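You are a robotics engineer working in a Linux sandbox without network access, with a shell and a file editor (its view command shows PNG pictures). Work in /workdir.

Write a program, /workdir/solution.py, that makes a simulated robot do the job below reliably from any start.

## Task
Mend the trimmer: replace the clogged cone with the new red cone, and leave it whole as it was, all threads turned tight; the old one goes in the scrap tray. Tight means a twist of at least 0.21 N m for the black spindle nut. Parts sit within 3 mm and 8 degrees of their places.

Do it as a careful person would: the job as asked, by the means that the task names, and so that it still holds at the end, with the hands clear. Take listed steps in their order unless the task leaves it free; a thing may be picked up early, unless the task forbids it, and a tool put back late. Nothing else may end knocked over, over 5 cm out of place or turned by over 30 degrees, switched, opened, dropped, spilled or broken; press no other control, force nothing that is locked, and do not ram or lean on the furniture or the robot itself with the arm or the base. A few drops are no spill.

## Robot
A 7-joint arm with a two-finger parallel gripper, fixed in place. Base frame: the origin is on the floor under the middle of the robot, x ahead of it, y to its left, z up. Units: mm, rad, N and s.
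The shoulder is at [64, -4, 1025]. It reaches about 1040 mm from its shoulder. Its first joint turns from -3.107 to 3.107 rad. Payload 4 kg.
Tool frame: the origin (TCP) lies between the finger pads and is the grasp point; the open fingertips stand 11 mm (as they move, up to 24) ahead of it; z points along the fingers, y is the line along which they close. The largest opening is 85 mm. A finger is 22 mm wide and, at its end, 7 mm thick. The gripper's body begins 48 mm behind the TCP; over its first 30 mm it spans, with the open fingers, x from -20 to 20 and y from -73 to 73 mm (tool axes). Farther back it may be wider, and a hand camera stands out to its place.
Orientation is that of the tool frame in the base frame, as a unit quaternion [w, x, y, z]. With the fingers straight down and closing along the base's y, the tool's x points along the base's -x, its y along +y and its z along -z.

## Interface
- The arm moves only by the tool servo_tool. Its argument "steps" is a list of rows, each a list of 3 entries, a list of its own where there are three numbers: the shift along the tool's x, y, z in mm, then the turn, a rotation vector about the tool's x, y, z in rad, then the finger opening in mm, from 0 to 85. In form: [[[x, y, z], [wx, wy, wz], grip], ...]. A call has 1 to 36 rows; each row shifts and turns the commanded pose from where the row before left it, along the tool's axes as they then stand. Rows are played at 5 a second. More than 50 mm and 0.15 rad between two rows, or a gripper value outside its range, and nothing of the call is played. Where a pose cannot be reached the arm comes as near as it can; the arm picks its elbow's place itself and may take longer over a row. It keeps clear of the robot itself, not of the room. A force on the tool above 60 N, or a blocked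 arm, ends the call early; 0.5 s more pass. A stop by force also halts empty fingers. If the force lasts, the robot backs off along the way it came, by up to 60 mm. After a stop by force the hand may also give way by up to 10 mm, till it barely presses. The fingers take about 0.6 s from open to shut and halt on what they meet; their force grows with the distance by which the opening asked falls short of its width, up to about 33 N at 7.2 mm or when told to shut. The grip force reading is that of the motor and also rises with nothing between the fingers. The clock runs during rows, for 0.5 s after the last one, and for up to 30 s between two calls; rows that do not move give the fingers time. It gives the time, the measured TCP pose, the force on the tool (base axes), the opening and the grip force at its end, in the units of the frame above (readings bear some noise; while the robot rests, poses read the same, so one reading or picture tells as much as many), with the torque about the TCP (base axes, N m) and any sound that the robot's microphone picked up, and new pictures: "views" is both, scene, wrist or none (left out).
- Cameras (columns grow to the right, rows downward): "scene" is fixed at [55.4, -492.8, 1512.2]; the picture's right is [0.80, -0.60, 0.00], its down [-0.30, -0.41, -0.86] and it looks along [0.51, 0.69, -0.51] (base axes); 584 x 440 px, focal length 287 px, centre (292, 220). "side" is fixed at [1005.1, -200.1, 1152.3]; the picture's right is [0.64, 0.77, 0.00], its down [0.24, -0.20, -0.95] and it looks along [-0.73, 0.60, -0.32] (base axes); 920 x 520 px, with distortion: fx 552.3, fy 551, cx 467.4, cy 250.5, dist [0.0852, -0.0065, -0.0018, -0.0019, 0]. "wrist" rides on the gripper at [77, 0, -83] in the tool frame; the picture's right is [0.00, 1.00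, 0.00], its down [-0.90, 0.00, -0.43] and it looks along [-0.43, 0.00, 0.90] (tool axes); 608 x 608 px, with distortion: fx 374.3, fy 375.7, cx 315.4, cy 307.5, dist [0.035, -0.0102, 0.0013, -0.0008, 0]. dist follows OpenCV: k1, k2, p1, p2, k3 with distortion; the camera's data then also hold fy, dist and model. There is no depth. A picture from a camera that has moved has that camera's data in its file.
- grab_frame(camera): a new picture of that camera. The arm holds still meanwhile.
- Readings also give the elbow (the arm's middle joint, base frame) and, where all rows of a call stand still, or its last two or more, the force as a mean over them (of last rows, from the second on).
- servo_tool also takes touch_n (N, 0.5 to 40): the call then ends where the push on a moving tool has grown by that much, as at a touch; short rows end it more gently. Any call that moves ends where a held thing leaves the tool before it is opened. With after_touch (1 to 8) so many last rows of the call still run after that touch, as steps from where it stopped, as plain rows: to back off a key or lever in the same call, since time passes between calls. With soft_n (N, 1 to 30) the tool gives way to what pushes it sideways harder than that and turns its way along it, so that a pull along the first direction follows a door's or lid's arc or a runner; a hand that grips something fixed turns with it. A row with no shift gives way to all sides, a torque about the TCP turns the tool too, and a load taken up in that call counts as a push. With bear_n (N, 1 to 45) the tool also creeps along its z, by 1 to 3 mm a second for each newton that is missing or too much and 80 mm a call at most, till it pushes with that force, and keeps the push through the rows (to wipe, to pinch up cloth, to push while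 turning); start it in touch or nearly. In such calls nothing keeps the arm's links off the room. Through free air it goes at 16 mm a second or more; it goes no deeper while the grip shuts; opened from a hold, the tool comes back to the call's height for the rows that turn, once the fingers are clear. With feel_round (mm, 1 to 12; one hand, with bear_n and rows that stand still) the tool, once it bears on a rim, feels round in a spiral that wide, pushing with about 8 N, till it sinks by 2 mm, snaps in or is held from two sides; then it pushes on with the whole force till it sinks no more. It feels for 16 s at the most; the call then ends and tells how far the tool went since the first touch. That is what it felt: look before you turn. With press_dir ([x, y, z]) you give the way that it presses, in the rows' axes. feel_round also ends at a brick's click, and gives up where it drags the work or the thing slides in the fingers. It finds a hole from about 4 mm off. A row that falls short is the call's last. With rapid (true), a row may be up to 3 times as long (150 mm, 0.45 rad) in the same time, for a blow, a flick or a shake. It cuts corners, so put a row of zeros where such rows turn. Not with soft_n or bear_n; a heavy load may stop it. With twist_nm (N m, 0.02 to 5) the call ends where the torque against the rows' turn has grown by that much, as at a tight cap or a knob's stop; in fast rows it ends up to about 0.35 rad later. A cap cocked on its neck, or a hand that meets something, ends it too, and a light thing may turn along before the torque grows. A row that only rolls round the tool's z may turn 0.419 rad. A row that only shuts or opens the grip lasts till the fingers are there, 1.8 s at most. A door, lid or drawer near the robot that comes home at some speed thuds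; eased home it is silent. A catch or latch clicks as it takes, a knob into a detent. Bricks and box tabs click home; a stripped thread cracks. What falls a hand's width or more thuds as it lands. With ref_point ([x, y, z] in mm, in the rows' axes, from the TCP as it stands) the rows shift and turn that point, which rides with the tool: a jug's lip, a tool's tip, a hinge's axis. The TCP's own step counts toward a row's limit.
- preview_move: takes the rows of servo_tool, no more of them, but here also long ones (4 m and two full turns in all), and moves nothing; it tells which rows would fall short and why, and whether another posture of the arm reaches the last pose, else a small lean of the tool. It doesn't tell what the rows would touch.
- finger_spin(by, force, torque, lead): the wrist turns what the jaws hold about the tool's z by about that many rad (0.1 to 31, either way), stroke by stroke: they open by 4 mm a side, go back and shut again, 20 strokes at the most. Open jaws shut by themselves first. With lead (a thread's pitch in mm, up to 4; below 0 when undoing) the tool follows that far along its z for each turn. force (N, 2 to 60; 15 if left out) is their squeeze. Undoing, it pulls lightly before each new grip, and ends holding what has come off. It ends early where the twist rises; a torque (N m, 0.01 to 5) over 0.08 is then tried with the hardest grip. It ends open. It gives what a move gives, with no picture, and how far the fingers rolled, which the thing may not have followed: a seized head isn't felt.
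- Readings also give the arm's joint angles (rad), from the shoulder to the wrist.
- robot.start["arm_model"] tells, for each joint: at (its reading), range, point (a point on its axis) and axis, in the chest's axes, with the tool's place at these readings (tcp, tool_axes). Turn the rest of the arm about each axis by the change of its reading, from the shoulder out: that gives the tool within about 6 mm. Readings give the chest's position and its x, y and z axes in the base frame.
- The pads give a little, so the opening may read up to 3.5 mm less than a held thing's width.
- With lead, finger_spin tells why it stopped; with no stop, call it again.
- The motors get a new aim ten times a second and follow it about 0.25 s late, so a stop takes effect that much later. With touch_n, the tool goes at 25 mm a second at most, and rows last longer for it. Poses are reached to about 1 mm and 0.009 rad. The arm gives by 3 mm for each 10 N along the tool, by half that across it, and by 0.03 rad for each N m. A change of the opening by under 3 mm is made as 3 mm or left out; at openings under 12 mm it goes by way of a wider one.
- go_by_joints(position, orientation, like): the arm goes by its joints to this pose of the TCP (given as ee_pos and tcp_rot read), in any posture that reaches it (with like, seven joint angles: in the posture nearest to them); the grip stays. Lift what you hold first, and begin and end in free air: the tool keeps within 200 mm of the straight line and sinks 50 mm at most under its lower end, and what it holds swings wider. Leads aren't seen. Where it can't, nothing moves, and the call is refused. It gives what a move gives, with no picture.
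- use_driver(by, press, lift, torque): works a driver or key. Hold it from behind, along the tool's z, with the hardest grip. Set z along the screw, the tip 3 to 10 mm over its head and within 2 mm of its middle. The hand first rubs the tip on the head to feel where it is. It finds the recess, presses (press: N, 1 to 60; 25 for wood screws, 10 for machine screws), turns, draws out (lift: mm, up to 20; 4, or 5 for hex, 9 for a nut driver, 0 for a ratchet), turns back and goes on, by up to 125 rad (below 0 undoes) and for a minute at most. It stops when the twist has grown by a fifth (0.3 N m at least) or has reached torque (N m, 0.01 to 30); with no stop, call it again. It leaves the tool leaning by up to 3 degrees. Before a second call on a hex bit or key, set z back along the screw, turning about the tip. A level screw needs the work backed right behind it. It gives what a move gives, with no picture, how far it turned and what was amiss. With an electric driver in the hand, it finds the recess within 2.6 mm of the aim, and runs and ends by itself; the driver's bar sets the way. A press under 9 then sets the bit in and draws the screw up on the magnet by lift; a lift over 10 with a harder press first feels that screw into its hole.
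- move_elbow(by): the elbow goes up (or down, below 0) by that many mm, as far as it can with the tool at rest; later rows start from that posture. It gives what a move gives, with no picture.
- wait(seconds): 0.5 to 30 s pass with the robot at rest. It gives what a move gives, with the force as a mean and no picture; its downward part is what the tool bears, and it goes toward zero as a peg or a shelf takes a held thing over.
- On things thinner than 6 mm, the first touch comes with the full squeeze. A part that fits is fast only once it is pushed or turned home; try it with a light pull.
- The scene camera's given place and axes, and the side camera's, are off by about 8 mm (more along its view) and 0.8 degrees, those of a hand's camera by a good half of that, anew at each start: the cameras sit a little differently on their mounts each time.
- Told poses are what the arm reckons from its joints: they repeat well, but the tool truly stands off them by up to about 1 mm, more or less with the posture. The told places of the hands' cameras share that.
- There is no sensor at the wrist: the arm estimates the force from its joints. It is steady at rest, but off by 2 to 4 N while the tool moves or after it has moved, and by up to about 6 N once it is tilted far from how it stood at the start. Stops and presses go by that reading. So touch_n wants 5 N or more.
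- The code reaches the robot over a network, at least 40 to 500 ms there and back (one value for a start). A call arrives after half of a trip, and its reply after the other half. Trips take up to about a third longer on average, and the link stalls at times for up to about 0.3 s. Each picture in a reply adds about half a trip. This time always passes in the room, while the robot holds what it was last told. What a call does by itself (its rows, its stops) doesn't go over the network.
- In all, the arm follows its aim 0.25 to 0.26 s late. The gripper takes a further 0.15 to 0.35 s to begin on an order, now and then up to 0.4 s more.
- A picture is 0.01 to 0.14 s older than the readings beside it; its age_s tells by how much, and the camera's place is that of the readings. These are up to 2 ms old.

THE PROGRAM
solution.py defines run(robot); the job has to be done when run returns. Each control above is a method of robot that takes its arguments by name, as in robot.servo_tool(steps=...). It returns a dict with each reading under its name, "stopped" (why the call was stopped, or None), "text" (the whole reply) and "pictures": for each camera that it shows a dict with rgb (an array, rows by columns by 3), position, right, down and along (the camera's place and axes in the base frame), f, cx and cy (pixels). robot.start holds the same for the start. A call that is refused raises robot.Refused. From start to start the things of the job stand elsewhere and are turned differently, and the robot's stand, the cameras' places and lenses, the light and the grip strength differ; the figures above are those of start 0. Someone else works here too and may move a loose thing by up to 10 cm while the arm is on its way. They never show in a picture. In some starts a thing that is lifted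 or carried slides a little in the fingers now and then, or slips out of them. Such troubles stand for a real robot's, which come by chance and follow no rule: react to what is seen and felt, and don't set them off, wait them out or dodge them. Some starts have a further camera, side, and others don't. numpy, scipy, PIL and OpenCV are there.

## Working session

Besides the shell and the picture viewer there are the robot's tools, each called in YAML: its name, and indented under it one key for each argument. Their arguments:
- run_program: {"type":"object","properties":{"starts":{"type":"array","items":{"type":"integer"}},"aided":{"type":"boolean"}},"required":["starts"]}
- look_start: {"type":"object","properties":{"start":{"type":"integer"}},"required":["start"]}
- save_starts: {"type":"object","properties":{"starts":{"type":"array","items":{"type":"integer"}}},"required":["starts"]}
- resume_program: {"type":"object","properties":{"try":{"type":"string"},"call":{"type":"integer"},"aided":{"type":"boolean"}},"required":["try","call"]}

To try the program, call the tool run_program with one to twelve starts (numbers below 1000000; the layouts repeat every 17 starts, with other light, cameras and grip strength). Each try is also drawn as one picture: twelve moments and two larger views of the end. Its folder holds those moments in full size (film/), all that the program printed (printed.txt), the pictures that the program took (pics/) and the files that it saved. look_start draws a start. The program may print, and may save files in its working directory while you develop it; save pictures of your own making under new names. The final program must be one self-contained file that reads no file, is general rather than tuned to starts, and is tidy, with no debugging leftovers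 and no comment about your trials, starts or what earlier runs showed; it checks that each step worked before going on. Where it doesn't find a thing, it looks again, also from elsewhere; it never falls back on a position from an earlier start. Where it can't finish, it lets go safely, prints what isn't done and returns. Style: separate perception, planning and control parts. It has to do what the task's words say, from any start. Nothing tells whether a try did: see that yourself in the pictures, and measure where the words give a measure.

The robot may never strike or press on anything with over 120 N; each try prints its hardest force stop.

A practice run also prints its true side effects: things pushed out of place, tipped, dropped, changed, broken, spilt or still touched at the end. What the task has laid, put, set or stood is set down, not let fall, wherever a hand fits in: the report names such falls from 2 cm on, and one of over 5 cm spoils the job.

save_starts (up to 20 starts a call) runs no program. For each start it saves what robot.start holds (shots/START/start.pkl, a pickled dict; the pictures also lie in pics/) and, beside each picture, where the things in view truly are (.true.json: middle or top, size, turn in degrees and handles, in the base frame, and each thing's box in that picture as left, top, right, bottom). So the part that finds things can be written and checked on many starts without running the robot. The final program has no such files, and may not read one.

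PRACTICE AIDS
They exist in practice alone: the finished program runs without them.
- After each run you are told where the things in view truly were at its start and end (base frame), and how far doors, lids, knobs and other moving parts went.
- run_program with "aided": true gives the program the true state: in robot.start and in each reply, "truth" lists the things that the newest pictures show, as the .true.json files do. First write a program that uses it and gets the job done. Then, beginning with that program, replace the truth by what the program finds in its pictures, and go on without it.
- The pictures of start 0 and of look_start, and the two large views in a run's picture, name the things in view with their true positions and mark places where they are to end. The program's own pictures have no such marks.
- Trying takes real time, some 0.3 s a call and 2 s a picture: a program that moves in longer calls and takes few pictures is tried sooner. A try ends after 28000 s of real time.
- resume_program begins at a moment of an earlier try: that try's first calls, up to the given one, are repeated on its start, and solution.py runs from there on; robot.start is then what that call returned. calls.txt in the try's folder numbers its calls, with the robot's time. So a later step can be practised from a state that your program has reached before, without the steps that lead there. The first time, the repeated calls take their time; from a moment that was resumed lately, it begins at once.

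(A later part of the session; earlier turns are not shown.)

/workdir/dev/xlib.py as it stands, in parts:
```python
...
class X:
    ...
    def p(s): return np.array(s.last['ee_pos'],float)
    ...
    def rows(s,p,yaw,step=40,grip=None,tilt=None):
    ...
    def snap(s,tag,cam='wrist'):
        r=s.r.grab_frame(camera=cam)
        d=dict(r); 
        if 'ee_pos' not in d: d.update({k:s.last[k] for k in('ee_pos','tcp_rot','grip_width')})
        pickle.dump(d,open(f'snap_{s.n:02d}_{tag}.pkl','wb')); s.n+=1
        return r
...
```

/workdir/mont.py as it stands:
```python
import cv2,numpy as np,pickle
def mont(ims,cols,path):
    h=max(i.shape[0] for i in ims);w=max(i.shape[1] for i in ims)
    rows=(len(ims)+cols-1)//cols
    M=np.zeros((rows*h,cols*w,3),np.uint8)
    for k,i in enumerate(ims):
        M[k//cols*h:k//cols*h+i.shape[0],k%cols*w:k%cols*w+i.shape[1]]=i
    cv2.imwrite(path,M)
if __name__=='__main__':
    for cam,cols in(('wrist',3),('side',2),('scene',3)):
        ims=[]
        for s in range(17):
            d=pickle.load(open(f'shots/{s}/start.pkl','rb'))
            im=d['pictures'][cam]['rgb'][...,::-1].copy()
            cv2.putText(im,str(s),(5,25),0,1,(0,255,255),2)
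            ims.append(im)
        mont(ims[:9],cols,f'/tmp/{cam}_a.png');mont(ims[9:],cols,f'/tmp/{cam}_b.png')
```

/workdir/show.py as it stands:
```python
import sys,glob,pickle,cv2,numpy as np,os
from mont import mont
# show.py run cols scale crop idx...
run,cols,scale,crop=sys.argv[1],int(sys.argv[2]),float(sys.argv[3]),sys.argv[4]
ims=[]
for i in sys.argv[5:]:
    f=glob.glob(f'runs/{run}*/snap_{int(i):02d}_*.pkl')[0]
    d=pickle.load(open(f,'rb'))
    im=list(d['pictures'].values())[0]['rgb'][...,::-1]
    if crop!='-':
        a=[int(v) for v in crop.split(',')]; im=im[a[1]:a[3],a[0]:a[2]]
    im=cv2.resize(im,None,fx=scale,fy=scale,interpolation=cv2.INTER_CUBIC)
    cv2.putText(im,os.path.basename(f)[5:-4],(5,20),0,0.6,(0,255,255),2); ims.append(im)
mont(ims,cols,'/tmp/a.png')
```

resume_program:
  try: "004_start3"
  call: 88
  aided: true

```text
start 3: the program ran to its end; ended at 579 s after 64 calls; force stops 0; side effects: none; picture: runs/005_start3/film.png
truly, at the start (base frame, mm): red cone middle [460.0, 331.0, 758.0], turned -10.0 degrees; steel flange middle [576.0, 294.0, 864.0], turned -45.0 degrees; black spindle nut middle [576.0, 294.0, 877.0], turned -45.0 degrees; clogged cone middle [576.0, 294.0, 842.0], turned -45.0 degrees; scrap tray top [700.0, 149.0, 744.0], turned -45.0 degrees; arch trimmer middle [576.0, 294.0, 811.0], turned -45.0 degrees; scrap tray middle [700.0, 149.0, 752.0], turned -45.0 degrees
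truly, at the end (base frame, mm): red cone middle [576.0, 293.0, 842.0], turned -8.0 degrees; steel flange middle [576.0, 294.0, 864.0], turned -33.0 degrees; black spindle nut middle [576.0, 294.0, 877.0], turned -15.0 degrees; clogged cone middle [702.0, 149.0, 762.0], turned -45.0 degrees; scrap tray top [700.0, 149.0, 744.0], turned -45.0 degrees; arch trimmer middle [576.0, 294.0, 811.0], turned -45.0 degrees; cast brush middle [700.0, 375.0, 748.0], turned -37.0 degrees; scrap tray middle [700.0, 149.0, 752.0], turned -45.0 degrees; dial middle [580.0, 523.0, 788.0], turned to 0.0 degrees (shut 0.0, open 355.0); kitchen timer middle [580.0, 523.0, 757.0], turned -45.0 degrees; bath time dial middle [819.0, 543.0, 775.0], turned to 0.0 degrees (shut 0.0, open 270.0); top blue cabinet drawer middle [527.0, 329.0, 526.0], slid to 0.0 (shut 0.0, open 315.0); bath go key middle [854.0, 518.0, 775.0], slid to -0.0 (shut 0.0, open 2.0); kitchen scale tare button middle [904.0, 162.0, 759.0], slid to -0.0 (shut 0.0, open 2.0); kitchen scale middle [926.0, 262.0, 749.0], turned -45.0 degrees; curing time dial middle [609.0, 681.0, 825.0], turned to 0.0 degrees (shut 0.0, open 270.0)
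truly, parts that move: dial turns from 0 (shut) to 355 (open) degrees: 0 at the start, 0 to 0 on the way, 0 at the end; bath time dial turns from 0 (shut) to 270 (open) degrees: 0 at the start, 0 to 0 on the way, 0 at the end; bath go key slides from 0 (shut) to 2 (open) mm: -0 at the start, -0 to -0 on the way, -0 at the end; kitchen scale tare button slides from 0 (shut) to 2 (open) mm: -0 at the start, -0 to -0 on the way, -0 at the end; top blue cabinet drawer slides from 0 (shut) to 315 (open) mm: 0 at the start, 0 to 0 on the way, 0 at the end; curing time dial turns from 0 (shut) to 270 (open) degrees: 0 at the start, 0 to 0 on the way, 0 at the end; start key slides from 0 (shut) to 2 (open) mm: -0 at the start, -0 to -0 on the way, -0 at the end; curing box door turns from 0 (shut) to 115 (open) degrees: 0 at the start, 0 to 0 on the way, 0 at the end
.0, 864.0] -32.0 0;     black spindle nut [576.0, 294.0, 884.0] -10.0 0;
## spin 
 time: 445.2
ee_pos: [576.8, 293.8, 899.6]
tcp_rot: [-0.006, -0.569, 0.822, 0.002]
contact_force: [-1.2, -0.7, 0.6]
mean force: [-1.12, -0.71, 0.58]
torque: [0.23, 0.07, -0.06]
grip_width: 43.9
finger_force: 0.1
joint angles: [0.735, 0.829, 0.475, 1.131, -0.363, 1.274, -2.215]
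elbow: [296.1, 205.0, 1306.8]
chest position: [0.1, 0.2, 1024.9]
chest axes: [[1.0, 0.0, 0.0], [0.0, 1.0, 0.0], [0.0, 0.0, 1.0]]
fingers rolled: 12.497
strokes: 5
     red cone [576.0, 293.0, 842.0] -8.0 0;     steel flange [576.0, 294.0, 864.0] -32.0 0;     black spindle nut [576.0, 294.0, 882.0] -6.0 0;
## spin 
 time: 505.2
ee_pos: [576.5, 293.9, 897.2]
tcp_rot: [-0.005, -0.596, 0.803, 0.005]
contact_force: [-0.4, 0.0, -0.3]
mean force: [-0.61, -0.2, -0.41]
torque: [0.07, 0.12, -0.07]
grip_width: 43.9
finger_force: 0.0
joint angles: [0.716, 0.826, 0.436, 1.134, -0.339, 1.26, -2.162]
elbow: [299.2, 198.9, 1308.2]
chest position: [0.1, 0.2, 1024.9]
chest axes: [[1.0, 0.0, 0.0], [0.0, 1.0, 0.0], [0.0, 0.0, 1.0]]
fingers rolled: 12.497
strokes: 5
     red cone [576.0, 293.0, 842.0] -8.0 0;     steel flange [576.0, 294.0, 864.0] -32.0 0;     black spindle nut [576.0, 294.0, 879.0] -2.0 0;
## spin 
 time: 566.2
ee_pos: [575.6, 293.2, 895.6]
tcp_rot: [-0.004, -0.622, 0.783, 0.007]
contact_force: [0.6, -1.0, -1.6]
mean force: [1.1, -0.78, -1.18]
torque: [0.28, 0.18, -0.31]
grip_width: 43.9
finger_force: 0.1
joint angles: [0.705, 0.82, 0.415, 1.145, -0.326, 1.25, -2.103]
elbow: [299.2, 195.8, 1310.0]
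chest position: [0.1, 0.2, 1024.9]
chest axes: [[1.0, 0.0, 0.0], [0.0, 1.0, 0.0], [0.0, 0.0, 1.0]]
fingers rolled: 12.497
strokes: 5
     red cone [576.0, 293.0, 842.0] -8.0 0;     steel flange [576.0, 294.0, 864.0] -33.0 0;     black spindle nut [576.0, 294.0, 877.0] 2.0 0;
## spin 
 time: 579.1
ee_pos: [576.3, 293.0, 895.8]
tcp_rot: [0.0, -0.501, 0.866, 0.004]
contact_force: [0.4, -0.9, 0.0]
mean force: [0.4, -0.93, -0.08]
torque: [0.33, 0.15, -0.08]
grip_width: 43.9
finger_force: 0.1
joint angles: [0.742, 0.824, 0.485, 1.157, -0.377, 1.246, -2.363]
elbow: [292.8, 204.9, 1309.1]
chest position: [0.1, 0.2, 1024.9]
chest axes: [[1.0, 0.0, 0.0], [0.0, 1.0, 0.0], [0.0, 0.0, 1.0]]
fingers rolled: 0.192
strokes: 2
stopped: the twist at the wrist rose to the torque asked for
     red cone [576.0, 293.0, 842.0] -8.0 0;     steel flange [576.0, 294.0, 864.0] -33.0 0;     black spindle nut [576.0, 294.0, 877.0] -15.0 0;
```

```bash
cd /workdir; ls runs; cat runs/005_start3/printed.txt | grep -v "^chest\|^elbow\|^joint\|^tcp_rot" | sed 's/ q \[.*\]//' | cut -c1-170 | head -80; ls runs/005_start3/*.pkl | xargs -n1 basename | tr '\n' ' '
```

```text
002_start3
003_start3
004_start3
005_start3
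## w t 319.4 p [576.0, 293.4, 939.7] yaw -1.084 tilt [ 0.0041 -0.0048] F [-0.7, -0.3, 0.0] T [0.1, 0.12, -0.14] w 84.7 0.0 None
## move [378.  491.8 940. ] -1.085 t 321.6 p [378.1, 491.8, 940.2] yaw -1.085 tilt [-0.0004 -0.0045] F [0.8, -0.2, -0.9] T [0.12, 0.18, -0.19] w 84.7 0.0 None
## move [378.  491.8 775. ] -1.085 t 323.4 p [377.9, 493.1, 776.1] yaw -1.084 tilt [0.0031 0.0051] F [-0.7, 0.0, 0.1] T [0.01, 0.05, -0.16] w 25.2 0.1 None
## move [378.  491.8 755. ] -1.085 t 327.6 p [378.6, 491.9, 763.7] yaw -1.087 tilt [-0.0027 -0.0007] F [-0.1, -0.2, 0.3] T [0.16, 0.24, -0.03] w 24.7 0.0 stopped in row 1
## move [378.  491.8 775. ] -1.085 t 328.5 p [377.9, 490.9, 774.9] yaw -1.087 tilt [-0.001  -0.0017] F [-0.6, 0.1, -0.9] T [0.15, 0.07, -0.15] w 25.2 0.2 None
## move [378.  491.8 775. ] -1.085 t 329.8 p [377.8, 492.3, 774.9] yaw -1.085 tilt [0. 0.] F [-0.1, -0.2, -1.1] T [0.03, 0.17, -0.1] w 44.9 0.1 None
## move [378.  491.8 755. ] -1.085 t 334.2 p [377.3, 492.1, 761.6] yaw -1.085 tilt [0. 0.] F [0.5, -0.4, 0.9] T [0.21, 0.19, -0.11] w 44.9 0.0 stopped in row 18: the forc
## move [378.  491.8 775. ] -1.085 t 335.1 p [379.2, 492.0, 774.9] yaw -1.085 tilt [0.001  0.0017] F [-0.2, -0.8, -0.5] T [0.2, 0.12, -0.21] w 44.9 0.1 None
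## move [378.  491.8 940. ] -1.085 t 336.8 p [377.0, 491.5, 940.6] yaw -1.085 tilt [0.0004 0.0045] F [0.1, -0.4, -0.7] T [0.31, 0.18, -0.07] w 84.7 0.0 None
## move [460. 331. 940.] -0.785 t 338.4 p [459.9, 330.7, 939.3] yaw -0.784 tilt [0.0034 0.0029] F [0.3, -1.5, -0.4] T [0.33, 0.11, -0.19] w 84.7 0.0 None
## move [460. 331. 830.] -0.785 t 340.1 p [459.5, 331.0, 830.3] yaw -0.786 tilt [-0.0004 -0.0063] F [-0.2, -2.1, 0.6] T [0.52, 0.19, -0.16] w 85.2 0.4 None
## move [460. 331. 776.] -0.785 t 341.9 p [459.6, 330.8, 775.6] yaw -0.786 tilt [-0.0048  0.0041] F [1.4, 1.1, 0.1] T [-0.05, 0.41, 0.05] w 49.9 0.0 None
## jaw 0 t 343.9 p [460.0, 330.4, 775.5] yaw -0.786 tilt [-0.004  0.006] F [1.2, 1.1, 0.3] T [-0.03, 0.37, 0.07] w 24.7 44.2 None
## move [460. 331. 940.] -0.785 t 345.9 p [459.9, 331.6, 941.3] yaw -0.788 tilt [ 0.0006 -0.0089] F [0.6, -0.5, -1.6] T [0.1, 0.23, -0.21] w 24.7 43.5 None
## move [576.  293.8 940. ] -0.785 t 348.2 p [575.2, 294.6, 938.3] yaw -0.786 tilt [-0.0022  0.0052] F [-0.5, -1.5, -2.0] T [0.24, -0.04, -0.05] w 24.7 44.7 None
## move [576.  293.8 922. ] -0.785 t 349.4 p [576.2, 293.8, 922.3] yaw -0.784 tilt [ 0.0037 -0.0015] F [-0.4, 0.6, -1.8] T [0.05, 0.1, 0.0] w 24.7 43.6 None
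## move [576.  293.8 855. ] -0.785 
 time: 352.6
ee_pos: [576.5, 293.5, 899.3]
contact_force: [1.1, -0.4, 0.3]
torque: [0.13, 0.15, -0.03]
grip_width: 24.7
finger_force: 44.0
stopped in row 11: the force on the tool changed by as much as was asked; the commanded pose now lies on the row's line, as far along as the tool got
     red cone [576.0, 294.0, 882.0] -10.0 1;     steel flange [491.0, 491.0, 744.0] -46.0 0;     black spindle nut [435.0, 435.0, 748.0] 43.0 0;
## jaw 50 t 354.1 p [576.6, 293.5, 899.7] yaw -0.784 tilt [ 0.0063 -0.0004] F [0.7, -0.2, 0.6] T [0.12, 0.12, -0.04] w 50.4 0.0 None
## move [576.  293.8 940. ] -0.785 t 356.1 p [577.0, 293.8, 940.2] yaw -0.784 tilt [-0.0026 -0.0011] F [0.6, -1.8, 0.1] T [0.34, 0.17, -0.15] w 50.4 0.0 None
     red cone [577.0, 294.0, 842.0] -8.0 0;     steel flange [491.0, 491.0, 744.0] -46.0 0;     black spindle nut [435.0, 435.0, 748.0] 43.0 0;
## move [490.9 491.5 940. ] -1.085 t 359.0 p [491.0, 491.5, 941.7] yaw -1.087 tilt [0.001  0.0017] F [0.8, -0.8, -0.5] T [0.21, 0.38, -0.17] w 50.4 0.0 None
## move [490.9 491.5 830. ] -1.085 t 361.1 p [489.7, 491.7, 829.6] yaw -1.084 tilt [0.001  0.0017] F [0.1, -0.2, 0.8] T [0.17, 0.08, -0.09] w 50.4 0.1 None
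## move [490.9 491.5 765. ] -1.085 t 363.2 p [491.4, 491.2, 764.4] yaw -1.085 tilt [-0.001  -0.0017] F [-0.2, -0.6, -1.1] T [0.13, 0.06, -0.07] w 45.1 0.1 None
## jaw 0 t 365.3 p [491.3, 491.2, 764.6] yaw -1.085 tilt [-0.001  -0.0017] F [-0.3, -0.7, -0.6] T [0.13, 0.06, -0.07] w 24.5 43.8 None
## move [490.9 491.5 940. ] -1.085 t 367.3 p [490.8, 491.8, 940.5] yaw -1.085 tilt [-0.0021 -0.0034] F [-0.7, -0.4, -0.9] T [0.17, 0.1, -0.04] w 24.5 43.8 None
## move [576.  293.8 940. ] -0.785 t 369.6 p [576.0, 292.8, 939.4] yaw -0.790 tilt [-0.0008 -0.0018] F [-0.5, -0.2, 0.5] T [0.21, 0.13, -0.12] w 24.5 43.4 None
## move [576.  293.8 911. ] -0.785 t 370.6 p [576.0, 294.2, 910.7] yaw -0.781 tilt [0.003  0.0074] F [-0.2, -1.8, 0.1] T [0.29, 0.11, -0.19] w 24.5 43.9 None
## move [576.  293.8 880. ] -0.785 
 time: 373.0
ee_pos: [576.0, 294.4, 905.7]
contact_force: [0.4, -2.0, 1.7]
torque: [0.2, 0.21, -0.01]
grip_width: 24.5
finger_force: 43.7
stopped in row 7: the force on the tool changed by as much as was asked; the commanded pose now lies on the row's line, as far along as the tool got
     red cone [577.0, 294.0, 842.0] -8.0 0;     steel flange [576.0, 295.0, 886.0] -28.0 0;     black spindle nut [435.0, 435.0, 748.0] 43.0 0;
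## jaw 50 t 374.6 p [576.0, 294.7, 906.1] yaw -0.781 tilt [0.0034 0.0029] F [0.4, -1.8, 1.7] T [0.25, 0.23, -0.01] w 50.4 0.1 None
## move [576.  293.8 940. ] -0.785 t 376.2 p [575.7, 293.4, 938.9] yaw -0.790 tilt [-0.0108  0.0002] F [-0.2, 0.0, 0.7] T [0.09, 0.2, -0.06] w 50.4 0.0 None
     red cone [577.0, 293.0, 842.0] -8.0 0;     steel flange [576.0, 294.0, 864.0] -32.0 0;     black spindle nut [435.0, 435.0, 748.0] 43.0 0;
## move [435.2 434.6 940. ] -1.085 t 378.2 p [435.1, 434.1, 939.4] yaw -1.082 tilt [ 0.0086 -0.0052] F [0.6, 1.0, -0.1] T [-0.07, 0.03, -0.17] w 50.4 0.0 None
## move [435.2 434.6 830. ] -1.085 t 380.3 p [435.9, 435.5, 831.2] yaw -1.089 tilt [-0.0007  0.0027] F [0.8, 0.5, 0.2] T [0.02, 0.18, -0.19] w 50.4 0.1 None
## move [435.2 434.6 766. ] -1.085 t 382.3 p [434.4, 434.8, 765.4] yaw -1.079 tilt [-0.0027 -0.0007] F [-0.2, -0.7, 0.3] T [0.22, -0.01, -0.03] w 50.4 0.1 None
## jaw 0 t 384.4 p [434.3, 434.8, 765.6] yaw -1.079 tilt [-0.0027 -0.0007] F [-0.3, -0.7, 0.4] T [0.22, -0.01, -0.03] w 28.8 43.7 None
## move [435.2 434.6 940. ] -1.085 t 387.2 p [434.8, 434.2, 939.4] yaw -1.087 tilt [0.001  0.0017] F [0.7, 0.3, -0.7] T [0.07, 0.34, -0.03] w 28.8 43.6 None
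## move [576.  293.8 940. ] -1.985 t 389.4 p [576.2, 293.7, 939.6] yaw -1.984 tilt [-0.0011  0.0017] F [1.2, -0.6, -0.7] T [0.15, 0.24, -0.24] w 28.8 43.8 None
## move [576.  293.8 912. ] -1.985 t 390.3 p [576.4, 293.6, 912.0] yaw -1.982 tilt [-0.0022  0.0033] F [-0.3, -2.3, 0.2] T [0.51, 0.16, -0.06] w 28.8 44.0 None
## move [576.  293.8 890. ] -1.985 
 time: 394.8
ee_pos: [576.6, 294.0, 902.0]
contact_force: [0.2, -0.9, 0.3]
torque: [0.13, 0.06, -0.08]
grip_width: 28.8
finger_force: 43.8
stopped in row 17: the force on the tool changed by as much as was asked; the commanded pose now lies on the row's line, as far along as the tool got
     red cone [576.0, 293.0, 842.0] -8.0 0;     steel flange [576.0, 294.0, 864.0] -32.0 0;     black spindle nut [576.0, 294.0, 884.0] -10.0 0;
## spin 
 time: 445.2
ee_pos: [576.8, 293.8, 899.6]
contact_force: [-1.2, -0.7, 0.6]
mean force: [-1.12, -0.71, 0.58]
torque: [0.23, 0.07, -0.06]
grip_width: 43.9
finger_force: 0.1
fingers rolled: 12.497
strokes: 5
     red cone [576.0, 293.0, 842.0] -8.0 0;     steel flange [576.0, 294.0, 864.0] -32.0 0;     black spindle nut [576.0, 294.0, 882.0] -6.0 0;
## spin 
 time: 505.2
ee_pos: [576.5, 293.9, 897.2]
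contact_force: [-0.4, 0.0, -0.3]
mean force: [-0.61, -0.2, -0.41]
torque: [0.07, 0.12, -0.07]
snap_00_red.pkl snap_01_red.pkl snap_02_red2.pkl snap_03_red3.pkl snap_04_redover.pkl snap_05_redover.pkl snap_06_redin.pkl snap_07_reddone.pkl snap_08_fl.pkl snap_09_fl2.pkl snap_10_fl3.pkl snap_11_flover.pkl snap_12_flin.pkl snap_13_fldone.pkl snap_14_nut.pkl snap_15_nut2.pkl snap_16_nut3.pkl snap_17_nutover.pkl snap_18_nutin.pkl snap_19_e.pkl snap_20_e.pkl snap_21_e.pkl snap_22_e.pkl 
```

```bash
cd /workdir; python3 show.py 005 4 2 220,230,420,490 3 5 6 7 8 10 11 12 13 16 17 18
```

```text
(no output)
```

View /tmp/a.png

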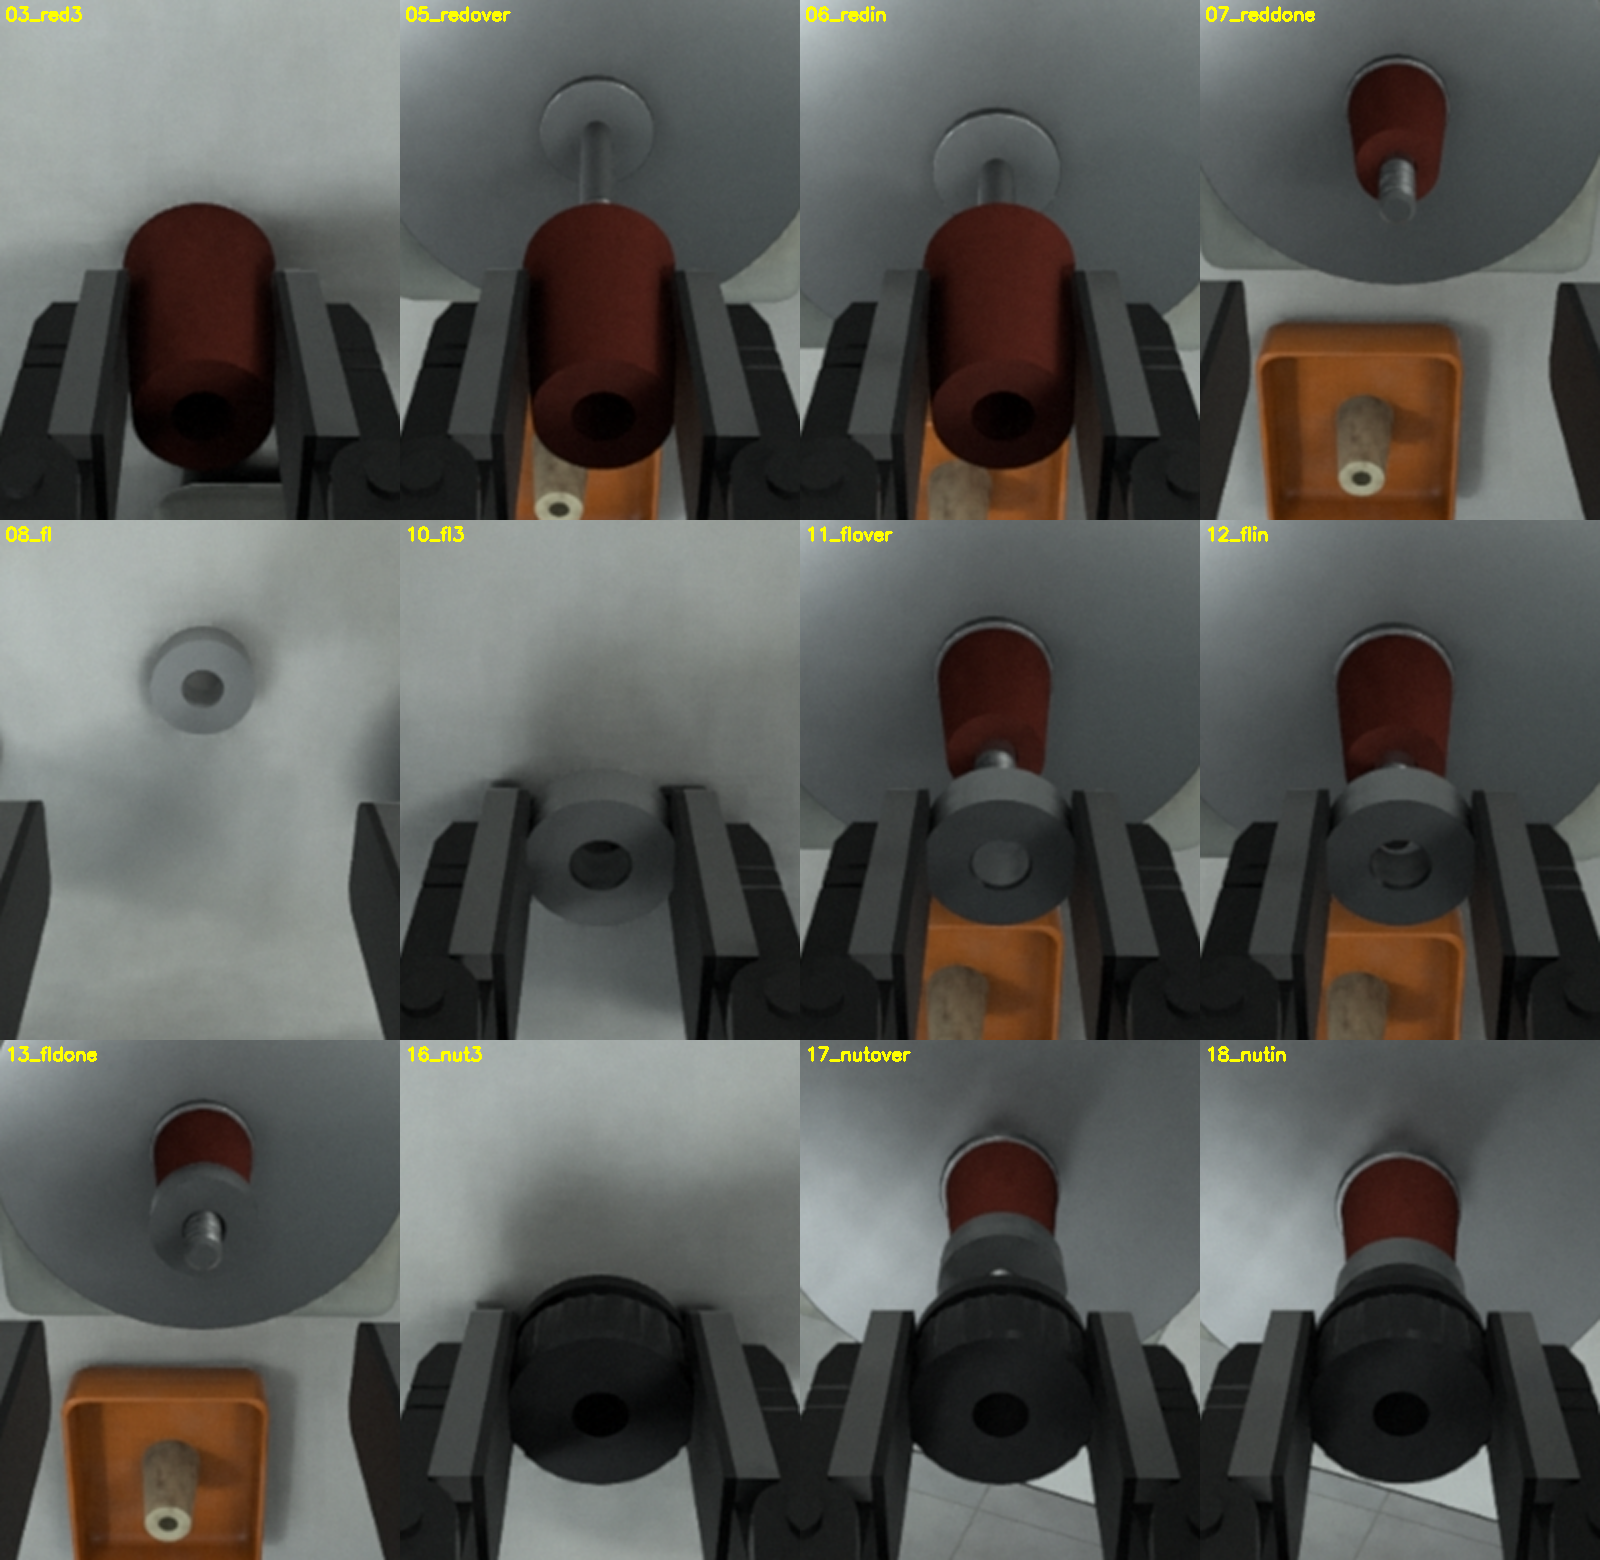

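```bash
cd /workdir; sed -n 104,116p runs/005_start3/calls.txt; cat > dev/e5.py <<'E'
def tr(r):
    for t in r['truth']:
        if t['name'] in('red cone',): print('    ',t['name'],t['centre'],t['yaw'],t['tilt'],end=';')
    print()
def run(robot):
    x=X(robot); x.grip=0
    def raw(rows,tag,**k):
        r=robot.servo_tool(steps=[[list(map(float,a)),[0,0,0],0.] for a in rows],**k); x.last=r
        print(tag,r['time'],r['ee_pos'],r['tcp_rot'],r['contact_force'],r['stopped']); return r
    for i in range(4): raw([[0,0,0]],'zero')
    for i in range(2): raw([[0,0,0]]*5,'zero5')
    for i in range(3): x.last=robot.wait(seconds=1); print('wait',x.last['ee_pos'])
    for i in range(5): raw([[0,0,-0.3]],'small z')
    for i in range(5): raw([[0.3,0,0]],'small x')
    raw([[-1.5,0,1.5]],'back')
    for i in range(5):
        raw([[0,0,-20]]*2,'up'); raw([[0,0,20]]*2,'down')
    for i in range(3):
        raw([[0,0,-4]]*10,'up slow'); raw([[0,0,4]]*10,'down slow')
    for i in range(3):
        raw([[0,0,-20]]*2+[[0,0,0]]*4,'up hold'); raw([[0,0,20]]*2+[[0,0,0]]*4,'down hold')
E
cat dev/xlib.py dev/e5.py > solution.py
```

```text
104 343.9 s servo_tool
105 344.1 s grab_frame
106 345.9 s servo_tool
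107 348.2 s servo_tool
108 348.4 s grab_frame
109 349.4 s servo_tool
110 349.6 s grab_frame
111 352.6 s servo_tool
112 352.8 s grab_frame
113 354.1 s servo_tool
114 356.1 s servo_tool
115 356.3 s grab_frame
116 359.0 s servo_tool
```

resume_program:
  try: "005_start3"
  call: 109
  aided: true

```text
start 3: the program ran to its end; ended at 416 s after 42 calls; force stops 0; side effects: at cone is still touched; picture: runs/006_start3/film.png
truly, at the start (base frame, mm): red cone middle [460.0, 331.0, 758.0], turned -10.0 degrees; steel flange middle [576.0, 294.0, 864.0], turned -45.0 degrees; black spindle nut middle [576.0, 294.0, 877.0], turned -45.0 degrees; clogged cone middle [576.0, 294.0, 842.0], turned -45.0 degrees; scrap tray top [700.0, 149.0, 744.0], turned -45.0 degrees; arch trimmer middle [576.0, 294.0, 811.0], turned -45.0 degrees; scrap tray middle [700.0, 149.0, 752.0], turned -45.0 degrees
truly, at the end (base frame, mm): red cone middle [576.0, 294.0, 905.0], turned -9.0 degrees; steel flange middle [491.0, 491.0, 744.0], turned -46.0 degrees; black spindle nut middle [435.0, 435.0, 748.0], turned 43.0 degrees; clogged cone middle [702.0, 149.0, 762.0], turned -45.0 degrees; scrap tray top [700.0, 149.0, 744.0], turned -45.0 degrees; arch trimmer middle [576.0, 294.0, 811.0], turned -45.0 degrees; cast brush middle [700.0, 375.0, 748.0], turned -37.0 degrees; scrap tray middle [700.0, 149.0, 752.0], turned -45.0 degrees; dial middle [580.0, 523.0, 788.0], turned to 0.0 degrees (shut 0.0, open 355.0); kitchen timer middle [580.0, 523.0, 757.0], turned -45.0 degrees; bath time dial middle [819.0, 543.0, 775.0], turned to 0.0 degrees (shut 0.0, open 270.0); bath go key middle [854.0, 518.0, 775.0], slid to -0.0 (shut 0.0, open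 2.0); kitchen scale tare button middle [904.0, 162.0, 759.0], slid to -0.0 (shut 0.0, open 2.0); kitchen scale middle [926.0, 262.0, 749.0], turned -45.0 degrees; curing time dial middle [609.0, 681.0, 825.0], turned to 0.0 degrees (shut 0.0, open 270.0); top blue cabinet drawer middle [527.0, 329.0, 526.0], slid to 0.0 (shut 0.0, open 315.0)
truly, parts that move: dial turns from 0 (shut) to 355 (open) degrees: 0 at the start, 0 to 0 on the way, 0 at the end; bath time dial turns from 0 (shut) to 270 (open) degrees: 0 at the start, 0 to 0 on the way, 0 at the end; bath go key slides from 0 (shut) to 2 (open) mm: -0 at the start, -0 to -0 on the way, -0 at the end; kitchen scale tare button slides from 0 (shut) to 2 (open) mm: -0 at the start, -0 to -0 on the way, -0 at the end; curing time dial turns from 0 (shut) to 270 (open) degrees: 0 at the start, 0 to 0 on the way, 0 at the end; top blue cabinet drawer slides from 0 (shut) to 315 (open) mm: 0 at the start, 0 to 0 on the way, 0 at the end; curing box door turns from 0 (shut) to 115 (open) degrees: 0 at the start, 0 to 0 on the way, 0 at the end; start key slides from 0 (shut) to 2 (open) mm: -0 at the start, -0 to -0 on the way, -0 at the end
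6.0, 294.1, 923.6] [0.003, 0.382, 0.924, 0.001] [-0.4, 0.5, -1.7] None
small x 366.9 [576.1, 294.1, 923.6] [0.003, 0.382, 0.924, 0.001] [-0.3, 0.6, -1.9] None
small x 367.8 [576.0, 294.1, 923.6] [0.003, 0.382, 0.924, 0.001] [-0.4, 0.5, -1.7] None
small x 368.7 [576.0, 294.1, 923.6] [0.003, 0.382, 0.924, 0.001] [-0.3, 0.7, -1.9] None
small x 369.6 [575.2, 294.6, 923.5] [0.003, 0.382, 0.924, 0.001] [-0.5, 0.0, -1.7] None
small x 370.5 [575.2, 294.6, 923.5] [0.003, 0.382, 0.924, 0.001] [-0.4, 0.0, -1.6] None
back 371.4 [576.2, 293.9, 922.2] [0.002, 0.382, 0.924, 0.001] [-0.6, 0.0, -1.6] None
up 373.2 [577.1, 293.6, 962.5] [0.003, 0.382, 0.924, 0.001] [1.1, -2.3, 0.3] None
down 374.5 [577.2, 293.2, 922.3] [0.003, 0.382, 0.924, 0.0] [-0.6, -0.4, -0.3] None
up 375.6 [577.1, 293.2, 962.7] [0.002, 0.382, 0.924, 0.001] [0.0, 0.0, 0.5] None
down 377.4 [577.3, 293.6, 922.1] [0.003, 0.382, 0.924, 0.001] [-0.1, 0.9, -0.3] None
up 378.7 [577.1, 294.3, 962.9] [0.002, 0.382, 0.924, 0.001] [0.6, 0.1, -0.4] None
down 379.8 [577.0, 293.6, 922.3] [0.003, 0.382, 0.924, 0.001] [-0.2, 0.0, 0.3] None
up 381.0 [576.2, 294.5, 962.6] [0.003, 0.382, 0.924, 0.001] [-0.8, -0.9, 0.4] None
down 382.1 [577.2, 293.5, 922.9] [0.003, 0.382, 0.924, 0.001] [-0.7, -0.7, 0.4] None
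up 383.9 [577.1, 293.8, 962.4] [0.003, 0.382, 0.924, 0.001] [-1.4, -0.9, -0.2] None
down 385.8 [576.6, 294.0, 922.6] [0.003, 0.382, 0.924, 0.001] [0.2, -0.7, 0.1] None
up slow 389.2 [576.6, 293.8, 962.4] [0.003, 0.382, 0.924, 0.001] [-0.6, -0.4, -1.6] None
down slow 392.7 [577.3, 294.1, 922.9] [0.003, 0.382, 0.924, 0.001] [-0.2, -1.2, 0.1] None
up slow 396.1 [576.5, 294.3, 962.4] [0.003, 0.382, 0.924, 0.001] [0.7, -0.5, -1.6] None
down slow 399.0 [576.9, 293.1, 922.4] [0.003, 0.382, 0.924, 0.001] [0.0, -0.3, -0.3] None
up slow 401.7 [576.6, 293.5, 962.2] [0.003, 0.382, 0.924, 0.001] [-0.6, -1.1, -1.8] None
down slow 404.6 [577.0, 293.1, 921.9] [0.003, 0.382, 0.924, 0.0] [0.5, -0.4, -0.1] None
up hold 406.5 [576.6, 293.6, 962.2] [0.003, 0.382, 0.924, 0.001] [0.7, -0.9, -1.2] None
down hold 408.3 [577.0, 293.5, 922.0] [0.003, 0.382, 0.924, 0.001] [0.2, -0.3, -0.1] None
up hold 410.3 [576.7, 293.4, 961.9] [0.003, 0.382, 0.924, 0.001] [-0.2, -1.2, -1.0] None
down hold 412.2 [576.6, 293.4, 922.1] [0.003, 0.382, 0.924, 0.001] [0.3, -0.8, -0.3] None
up hold 414.1 [576.8, 293.4, 962.4] [0.003, 0.382, 0.924, 0.001] [-0.6, -0.4, -2.0] None
down hold 416.0 [577.0, 293.1, 922.5] [0.003, 0.382, 0.924, 0.001] [-0.9, -0.8, 1.6] None
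```

```bash
cd /workdir; cat runs/006*/printed.txt
```

```text
zero 350.3 [576.0, 294.1, 922.7] [0.003, 0.382, 0.924, 0.001] [0.0, 0.4, -1.7] None
zero 351.2 [575.9, 294.1, 922.7] [0.003, 0.382, 0.924, 0.001] [-0.2, 0.3, -1.7] None
zero 352.1 [576.0, 294.1, 922.7] [0.003, 0.382, 0.924, 0.001] [-0.1, 0.4, -1.7] None
zero 353.0 [576.0, 294.1, 922.7] [0.003, 0.382, 0.924, 0.001] [-0.1, 0.4, -1.7] None
zero5 354.7 [576.0, 294.1, 922.7] [0.003, 0.382, 0.924, 0.001] [-0.1, 0.3, -1.7] None
zero5 356.4 [576.0, 294.1, 922.7] [0.003, 0.382, 0.924, 0.001] [-0.1, 0.5, -1.7] None
wait [575.9, 294.1, 922.7]
wait [575.9, 294.1, 922.7]
wait [575.9, 294.1, 922.7]
small z 362.4 [575.9, 294.1, 922.7] [0.003, 0.382, 0.924, 0.001] [-0.1, 0.5, -1.5] None
small z 363.3 [575.9, 294.1, 922.7] [0.003, 0.382, 0.924, 0.001] [-0.1, 0.3, -1.6] None
small z 364.3 [576.0, 294.2, 923.6] [0.003, 0.382, 0.924, 0.001] [-0.2, 0.5, -1.8] None
small z 365.1 [576.1, 294.1, 923.6] [0.003, 0.382, 0.924, 0.001] [-0.4, 0.4, -1.8] None
small z 366.0 [576.0, 294.1, 923.6] [0.003, 0.382, 0.924, 0.001] [-0.4, 0.5, -1.7] None
small x 366.9 [576.1, 294.1, 923.6] [0.003, 0.382, 0.924, 0.001] [-0.3, 0.6, -1.9] None
small x 367.8 [576.0, 294.1, 923.6] [0.003, 0.382, 0.924, 0.001] [-0.4, 0.5, -1.7] None
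small x 368.7 [576.0, 294.1, 923.6] [0.003, 0.382, 0.924, 0.001] [-0.3, 0.7, -1.9] None
small x 369.6 [575.2, 294.6, 923.5] [0.003, 0.382, 0.924, 0.001] [-0.5, 0.0, -1.7] None
small x 370.5 [575.2, 294.6, 923.5] [0.003, 0.382, 0.924, 0.001] [-0.4, 0.0, -1.6] None
back 371.4 [576.2, 293.9, 922.2] [0.002, 0.382, 0.924, 0.001] [-0.6, 0.0, -1.6] None
up 373.2 [577.1, 293.6, 962.5] [0.003, 0.382, 0.924, 0.001] [1.1, -2.3, 0.3] None
down 374.5 [577.2, 293.2, 922.3] [0.003, 0.382, 0.924, 0.0] [-0.6, -0.4, -0.3] None
up 375.6 [577.1, 293.2, 962.7] [0.002, 0.382, 0.924, 0.001] [0.0, 0.0, 0.5] None
down 377.4 [577.3, 293.6, 922.1] [0.003, 0.382, 0.924, 0.001] [-0.1, 0.9, -0.3] None
up 378.7 [577.1, 294.3, 962.9] [0.002, 0.382, 0.924, 0.001] [0.6, 0.1, -0.4] None
down 379.8 [577.0, 293.6, 922.3] [0.003, 0.382, 0.924, 0.001] [-0.2, 0.0, 0.3] None
up 381.0 [576.2, 294.5, 962.6] [0.003, 0.382, 0.924, 0.001] [-0.8, -0.9, 0.4] None
down 382.1 [577.2, 293.5, 922.9] [0.003, 0.382, 0.924, 0.001] [-0.7, -0.7, 0.4] None
up 383.9 [577.1, 293.8, 962.4] [0.003, 0.382, 0.924, 0.001] [-1.4, -0.9, -0.2] None
down 385.8 [576.6, 294.0, 922.6] [0.003, 0.382, 0.924, 0.001] [0.2, -0.7, 0.1] None
up slow 389.2 [576.6, 293.8, 962.4] [0.003, 0.382, 0.924, 0.001] [-0.6, -0.4, -1.6] None
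down slow 392.7 [577.3, 294.1, 922.9] [0.003, 0.382, 0.924, 0.001] [-0.2, -1.2, 0.1] None
up slow 396.1 [576.5, 294.3, 962.4] [0.003, 0.382, 0.924, 0.001] [0.7, -0.5, -1.6] None
down slow 399.0 [576.9, 293.1, 922.4] [0.003, 0.382, 0.924, 0.001] [0.0, -0.3, -0.3] None
up slow 401.7 [576.6, 293.5, 962.2] [0.003, 0.382, 0.924, 0.001] [-0.6, -1.1, -1.8] None
down slow 404.6 [577.0, 293.1, 921.9] [0.003, 0.382, 0.924, 0.0] [0.5, -0.4, -0.1] None
up hold 406.5 [576.6, 293.6, 962.2] [0.003, 0.382, 0.924, 0.001] [0.7, -0.9, -1.2] None
down hold 408.3 [577.0, 293.5, 922.0] [0.003, 0.382, 0.924, 0.001] [0.2, -0.3, -0.1] None
up hold 410.3 [576.7, 293.4, 961.9] [0.003, 0.382, 0.924, 0.001] [-0.2, -1.2, -1.0] None
down hold 412.2 [576.6, 293.4, 922.1] [0.003, 0.382, 0.924, 0.001] [0.3, -0.8, -0.3] None
up hold 414.1 [576.8, 293.4, 962.4] [0.003, 0.382, 0.924, 0.001] [-0.6, -0.4, -2.0] None
down hold 416.0 [577.0, 293.1, 922.5] [0.003, 0.382, 0.924, 0.001] [-0.9, -0.8, 1.6] None
```

```bash
cd /workdir; cat > dev/e6.py <<'E'
def tr(r):
    for t in r['truth']:
        if t['name'] in('red cone',): print('    ',t['name'],t['centre'],t['yaw'],t['tilt'],end=';')
    print()
def run(robot):
    x=X(robot); x.grip=0
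    N=np.array([576.,293.7]); y1=-np.pi/4
    def short(tag,r):
        x.last=r; print(tag,r['time'],r['ee_pos'],r['contact_force'],r['torque'],r['grip_width'],r['stopped'], '|', r['text'].split('\n')[-1][:200] if not r['stopped'] else '')
    def mv(p,step=10,**k):
        short(f'mv {np.round(p,1)}',robot.servo_tool(steps=x.rows(p,y1,step),**k))
    for off in ([0,0],[0.7,-0.7],[-0.7,0.7],[0.7,.7],[-1.5,-1.5],[2,-2]):
        print('--- off',off)
        P=N+off
        mv([*P,921]); mv([*P,855],step=2,touch_n=6); tr(x.snap('in'))
        if x.p[2]>862:
            short('feel',robot.servo_tool(steps=[[[0,0,0],[0,0,0],0]]*5,bear_n=8,feel_round=4)); print(x.last['text'][-300:]); tr(x.snap('in2'))
        mv([*x.p[:2],921],step=5)
E
cat dev/xlib.py dev/e6.py > solution.py
```

```text
(no output)
```

resume_program:
  try: "005_start3"
  call: 109
  aided: true

```text
start 3: the program ran to its end; ended at 442 s after 34 calls; force stops 0; side effects: at cone is still touched; picture: runs/007_start3/film.png
truly, at the start (base frame, mm): red cone middle [460.0, 331.0, 758.0], turned -10.0 degrees; steel flange middle [576.0, 294.0, 864.0], turned -45.0 degrees; black spindle nut middle [576.0, 294.0, 877.0], turned -45.0 degrees; clogged cone middle [576.0, 294.0, 842.0], turned -45.0 degrees; scrap tray top [700.0, 149.0, 744.0], turned -45.0 degrees; arch trimmer middle [576.0, 294.0, 811.0], turned -45.0 degrees; scrap tray middle [700.0, 149.0, 752.0], turned -45.0 degrees
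truly, at the end (base frame, mm): red cone middle [576.0, 292.0, 903.0], turned -4.0 degrees; steel flange middle [491.0, 491.0, 744.0], turned -46.0 degrees; black spindle nut middle [435.0, 435.0, 748.0], turned 43.0 degrees; clogged cone middle [702.0, 149.0, 762.0], turned -45.0 degrees; scrap tray top [700.0, 149.0, 744.0], turned -45.0 degrees; arch trimmer middle [576.0, 294.0, 811.0], turned -45.0 degrees; cast brush middle [700.0, 375.0, 748.0], turned -37.0 degrees; scrap tray middle [700.0, 149.0, 752.0], turned -45.0 degrees; dial middle [580.0, 523.0, 788.0], turned to 0.0 degrees (shut 0.0, open 355.0); kitchen timer middle [580.0, 523.0, 757.0], turned -45.0 degrees; bath time dial middle [819.0, 543.0, 775.0], turned to 0.0 degrees (shut 0.0, open 270.0); bath go key middle [854.0, 518.0, 775.0], slid to -0.0 (shut 0.0, open 2.0); kitchen scale tare button middle [904.0, 162.0, 759.0], slid to -0.0 (shut 0.0, open 2.0); kitchen scale middle [926.0, 262.0, 749.0], turned -45.0 degrees; top blue cabinet drawer middle [527.0, 329.0, 526.0], slid to 0.0 (shut 0.0, open 315.0); curing time dial middle [609.0, 681.0, 825.0], turned to 0.0 degrees (shut 0.0, open 270.0)
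truly, parts that move: dial turns from 0 (shut) to 355 (open) degrees: 0 at the start, 0 to 0 on the way, 0 at the end; bath time dial turns from 0 (shut) to 270 (open) degrees: 0 at the start, 0 to 0 on the way, 0 at the end; bath go key slides from 0 (shut) to 2 (open) mm: -0 at the start, -0 to -0 on the way, -0 at the end; kitchen scale tare button slides from 0 (shut) to 2 (open) mm: -0 at the start, -0 to -0 on the way, -0 at the end; curing time dial turns from 0 (shut) to 270 (open) degrees: 0 at the start, 0 to 0 on the way, 0 at the end; top blue cabinet drawer slides from 0 (shut) to 315 (open) mm: 0 at the start, 0 to 0 on the way, 0 at the end
921. ] 408.2 [576.9, 292.5, 921.3] [-1.1, -0.9, -1.1] [0.24, -0.03, -0.34] 24.5 None | chest axes: [[1.0, 0.0, 0.0], [0.0, 1.0, 0.0], [0.0, 0.0, 1.0]]
--- off [-1.5, -1.5]
mv [574.5 292.2 921. ] 409.1 [575.2, 292.4, 920.6] [-0.7, -0.7, -0.8] [0.29, 0.08, -0.19] 24.5 None | chest axes: [[1.0, 0.0, 0.0], [0.0, 1.0, 0.0], [0.0, 0.0, 1.0]]
mv [574.5 292.2 855. ] 412.5 [576.2, 292.6, 900.0] [-0.1, -0.7, 1.3] [0.25, 0.0, 0.06] 24.5 stopped in row 13: the force on the tool changed by as much as was asked; the commanded pose now lies on the row's line, as far along as the tool got | 
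     red cone [575.0, 293.0, 882.0] -8.0 1;
feel 419.9 [576.6, 293.1, 860.1] [-0.2, -0.9, 0.1] [0.2, 0.11, -0.03] 24.5 stopped in row 5: it sank and bears again, or is held from two sides; the commanded pose is now the measured one | 
 the tool's z of: [5.411, -1.745]
the tool went since the first touch: [0.6, 0.4, -40.1]
chest position: [0.1, 0.2, 1024.9]
chest axes: [[1.0, 0.0, 0.0], [0.0, 1.0, 0.0], [0.0, 0.0, 1.0]]
stopped in row 5: it sank and bears again, or is held from two sides; the commanded pose is now the measured one
     red cone [576.0, 294.0, 842.0] -7.0 1;
mv [576.6 293.1 921. ] 423.4 [576.9, 293.7, 921.8] [-0.7, -0.1, -0.7] [0.1, 0.09, -0.34] 24.5 None | chest axes: [[1.0, 0.0, 0.0], [0.0, 1.0, 0.0], [0.0, 0.0, 1.0]]
--- off [2, -2]
mv [578.  291.7 921. ] 424.3 [577.8, 291.8, 920.3] [-1.2, 0.2, 0.3] [0.14, 0.06, -0.16] 24.5 None | chest axes: [[1.0, 0.0, 0.0], [0.0, 1.0, 0.0], [0.0, 0.0, 1.0]]
mv [578.  291.7 855. ] 426.0 [577.9, 291.9, 917.3] [-1.5, 0.1, 1.9] [0.01, -0.07, -0.05] 24.5 stopped in row 5: the force on the tool changed by as much as was asked; the commanded pose now lies on the row's line, as far along as the tool got | 
     red cone [577.0, 293.0, 899.0] -7.0 0;
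feel 438.4 [576.9, 291.7, 860.2] [-0.9, 0.7, 0.1] [0.24, 0.11, -0.05] 24.0 stopped in row 5: it sank and bears again, or is held from two sides; the commanded pose is now the measured one | 
 the tool's z of: [5.411, -1.745]
the tool went since the first touch: [-0.5, -0.8, 0.3]
chest position: [0.1, 0.2, 1024.9]
chest axes: [[1.0, 0.0, 0.0], [0.0, 1.0, 0.0], [0.0, 0.0, 1.0]]
stopped in row 5: it sank and bears again, or is held from two sides; the commanded pose is now the measured one
     red cone [576.0, 293.0, 842.0] -5.0 0;
mv [576.9 291.7 921. ] 442.2 [576.8, 291.5, 921.6] [-0.3, -0.4, -0.5] [0.19, 0.09, -0.31] 24.0 None | chest axes: [[1.0, 0.0, 0.0], [0.0, 1.0, 0.0], [0.0, 0.0, 1.0]]
```

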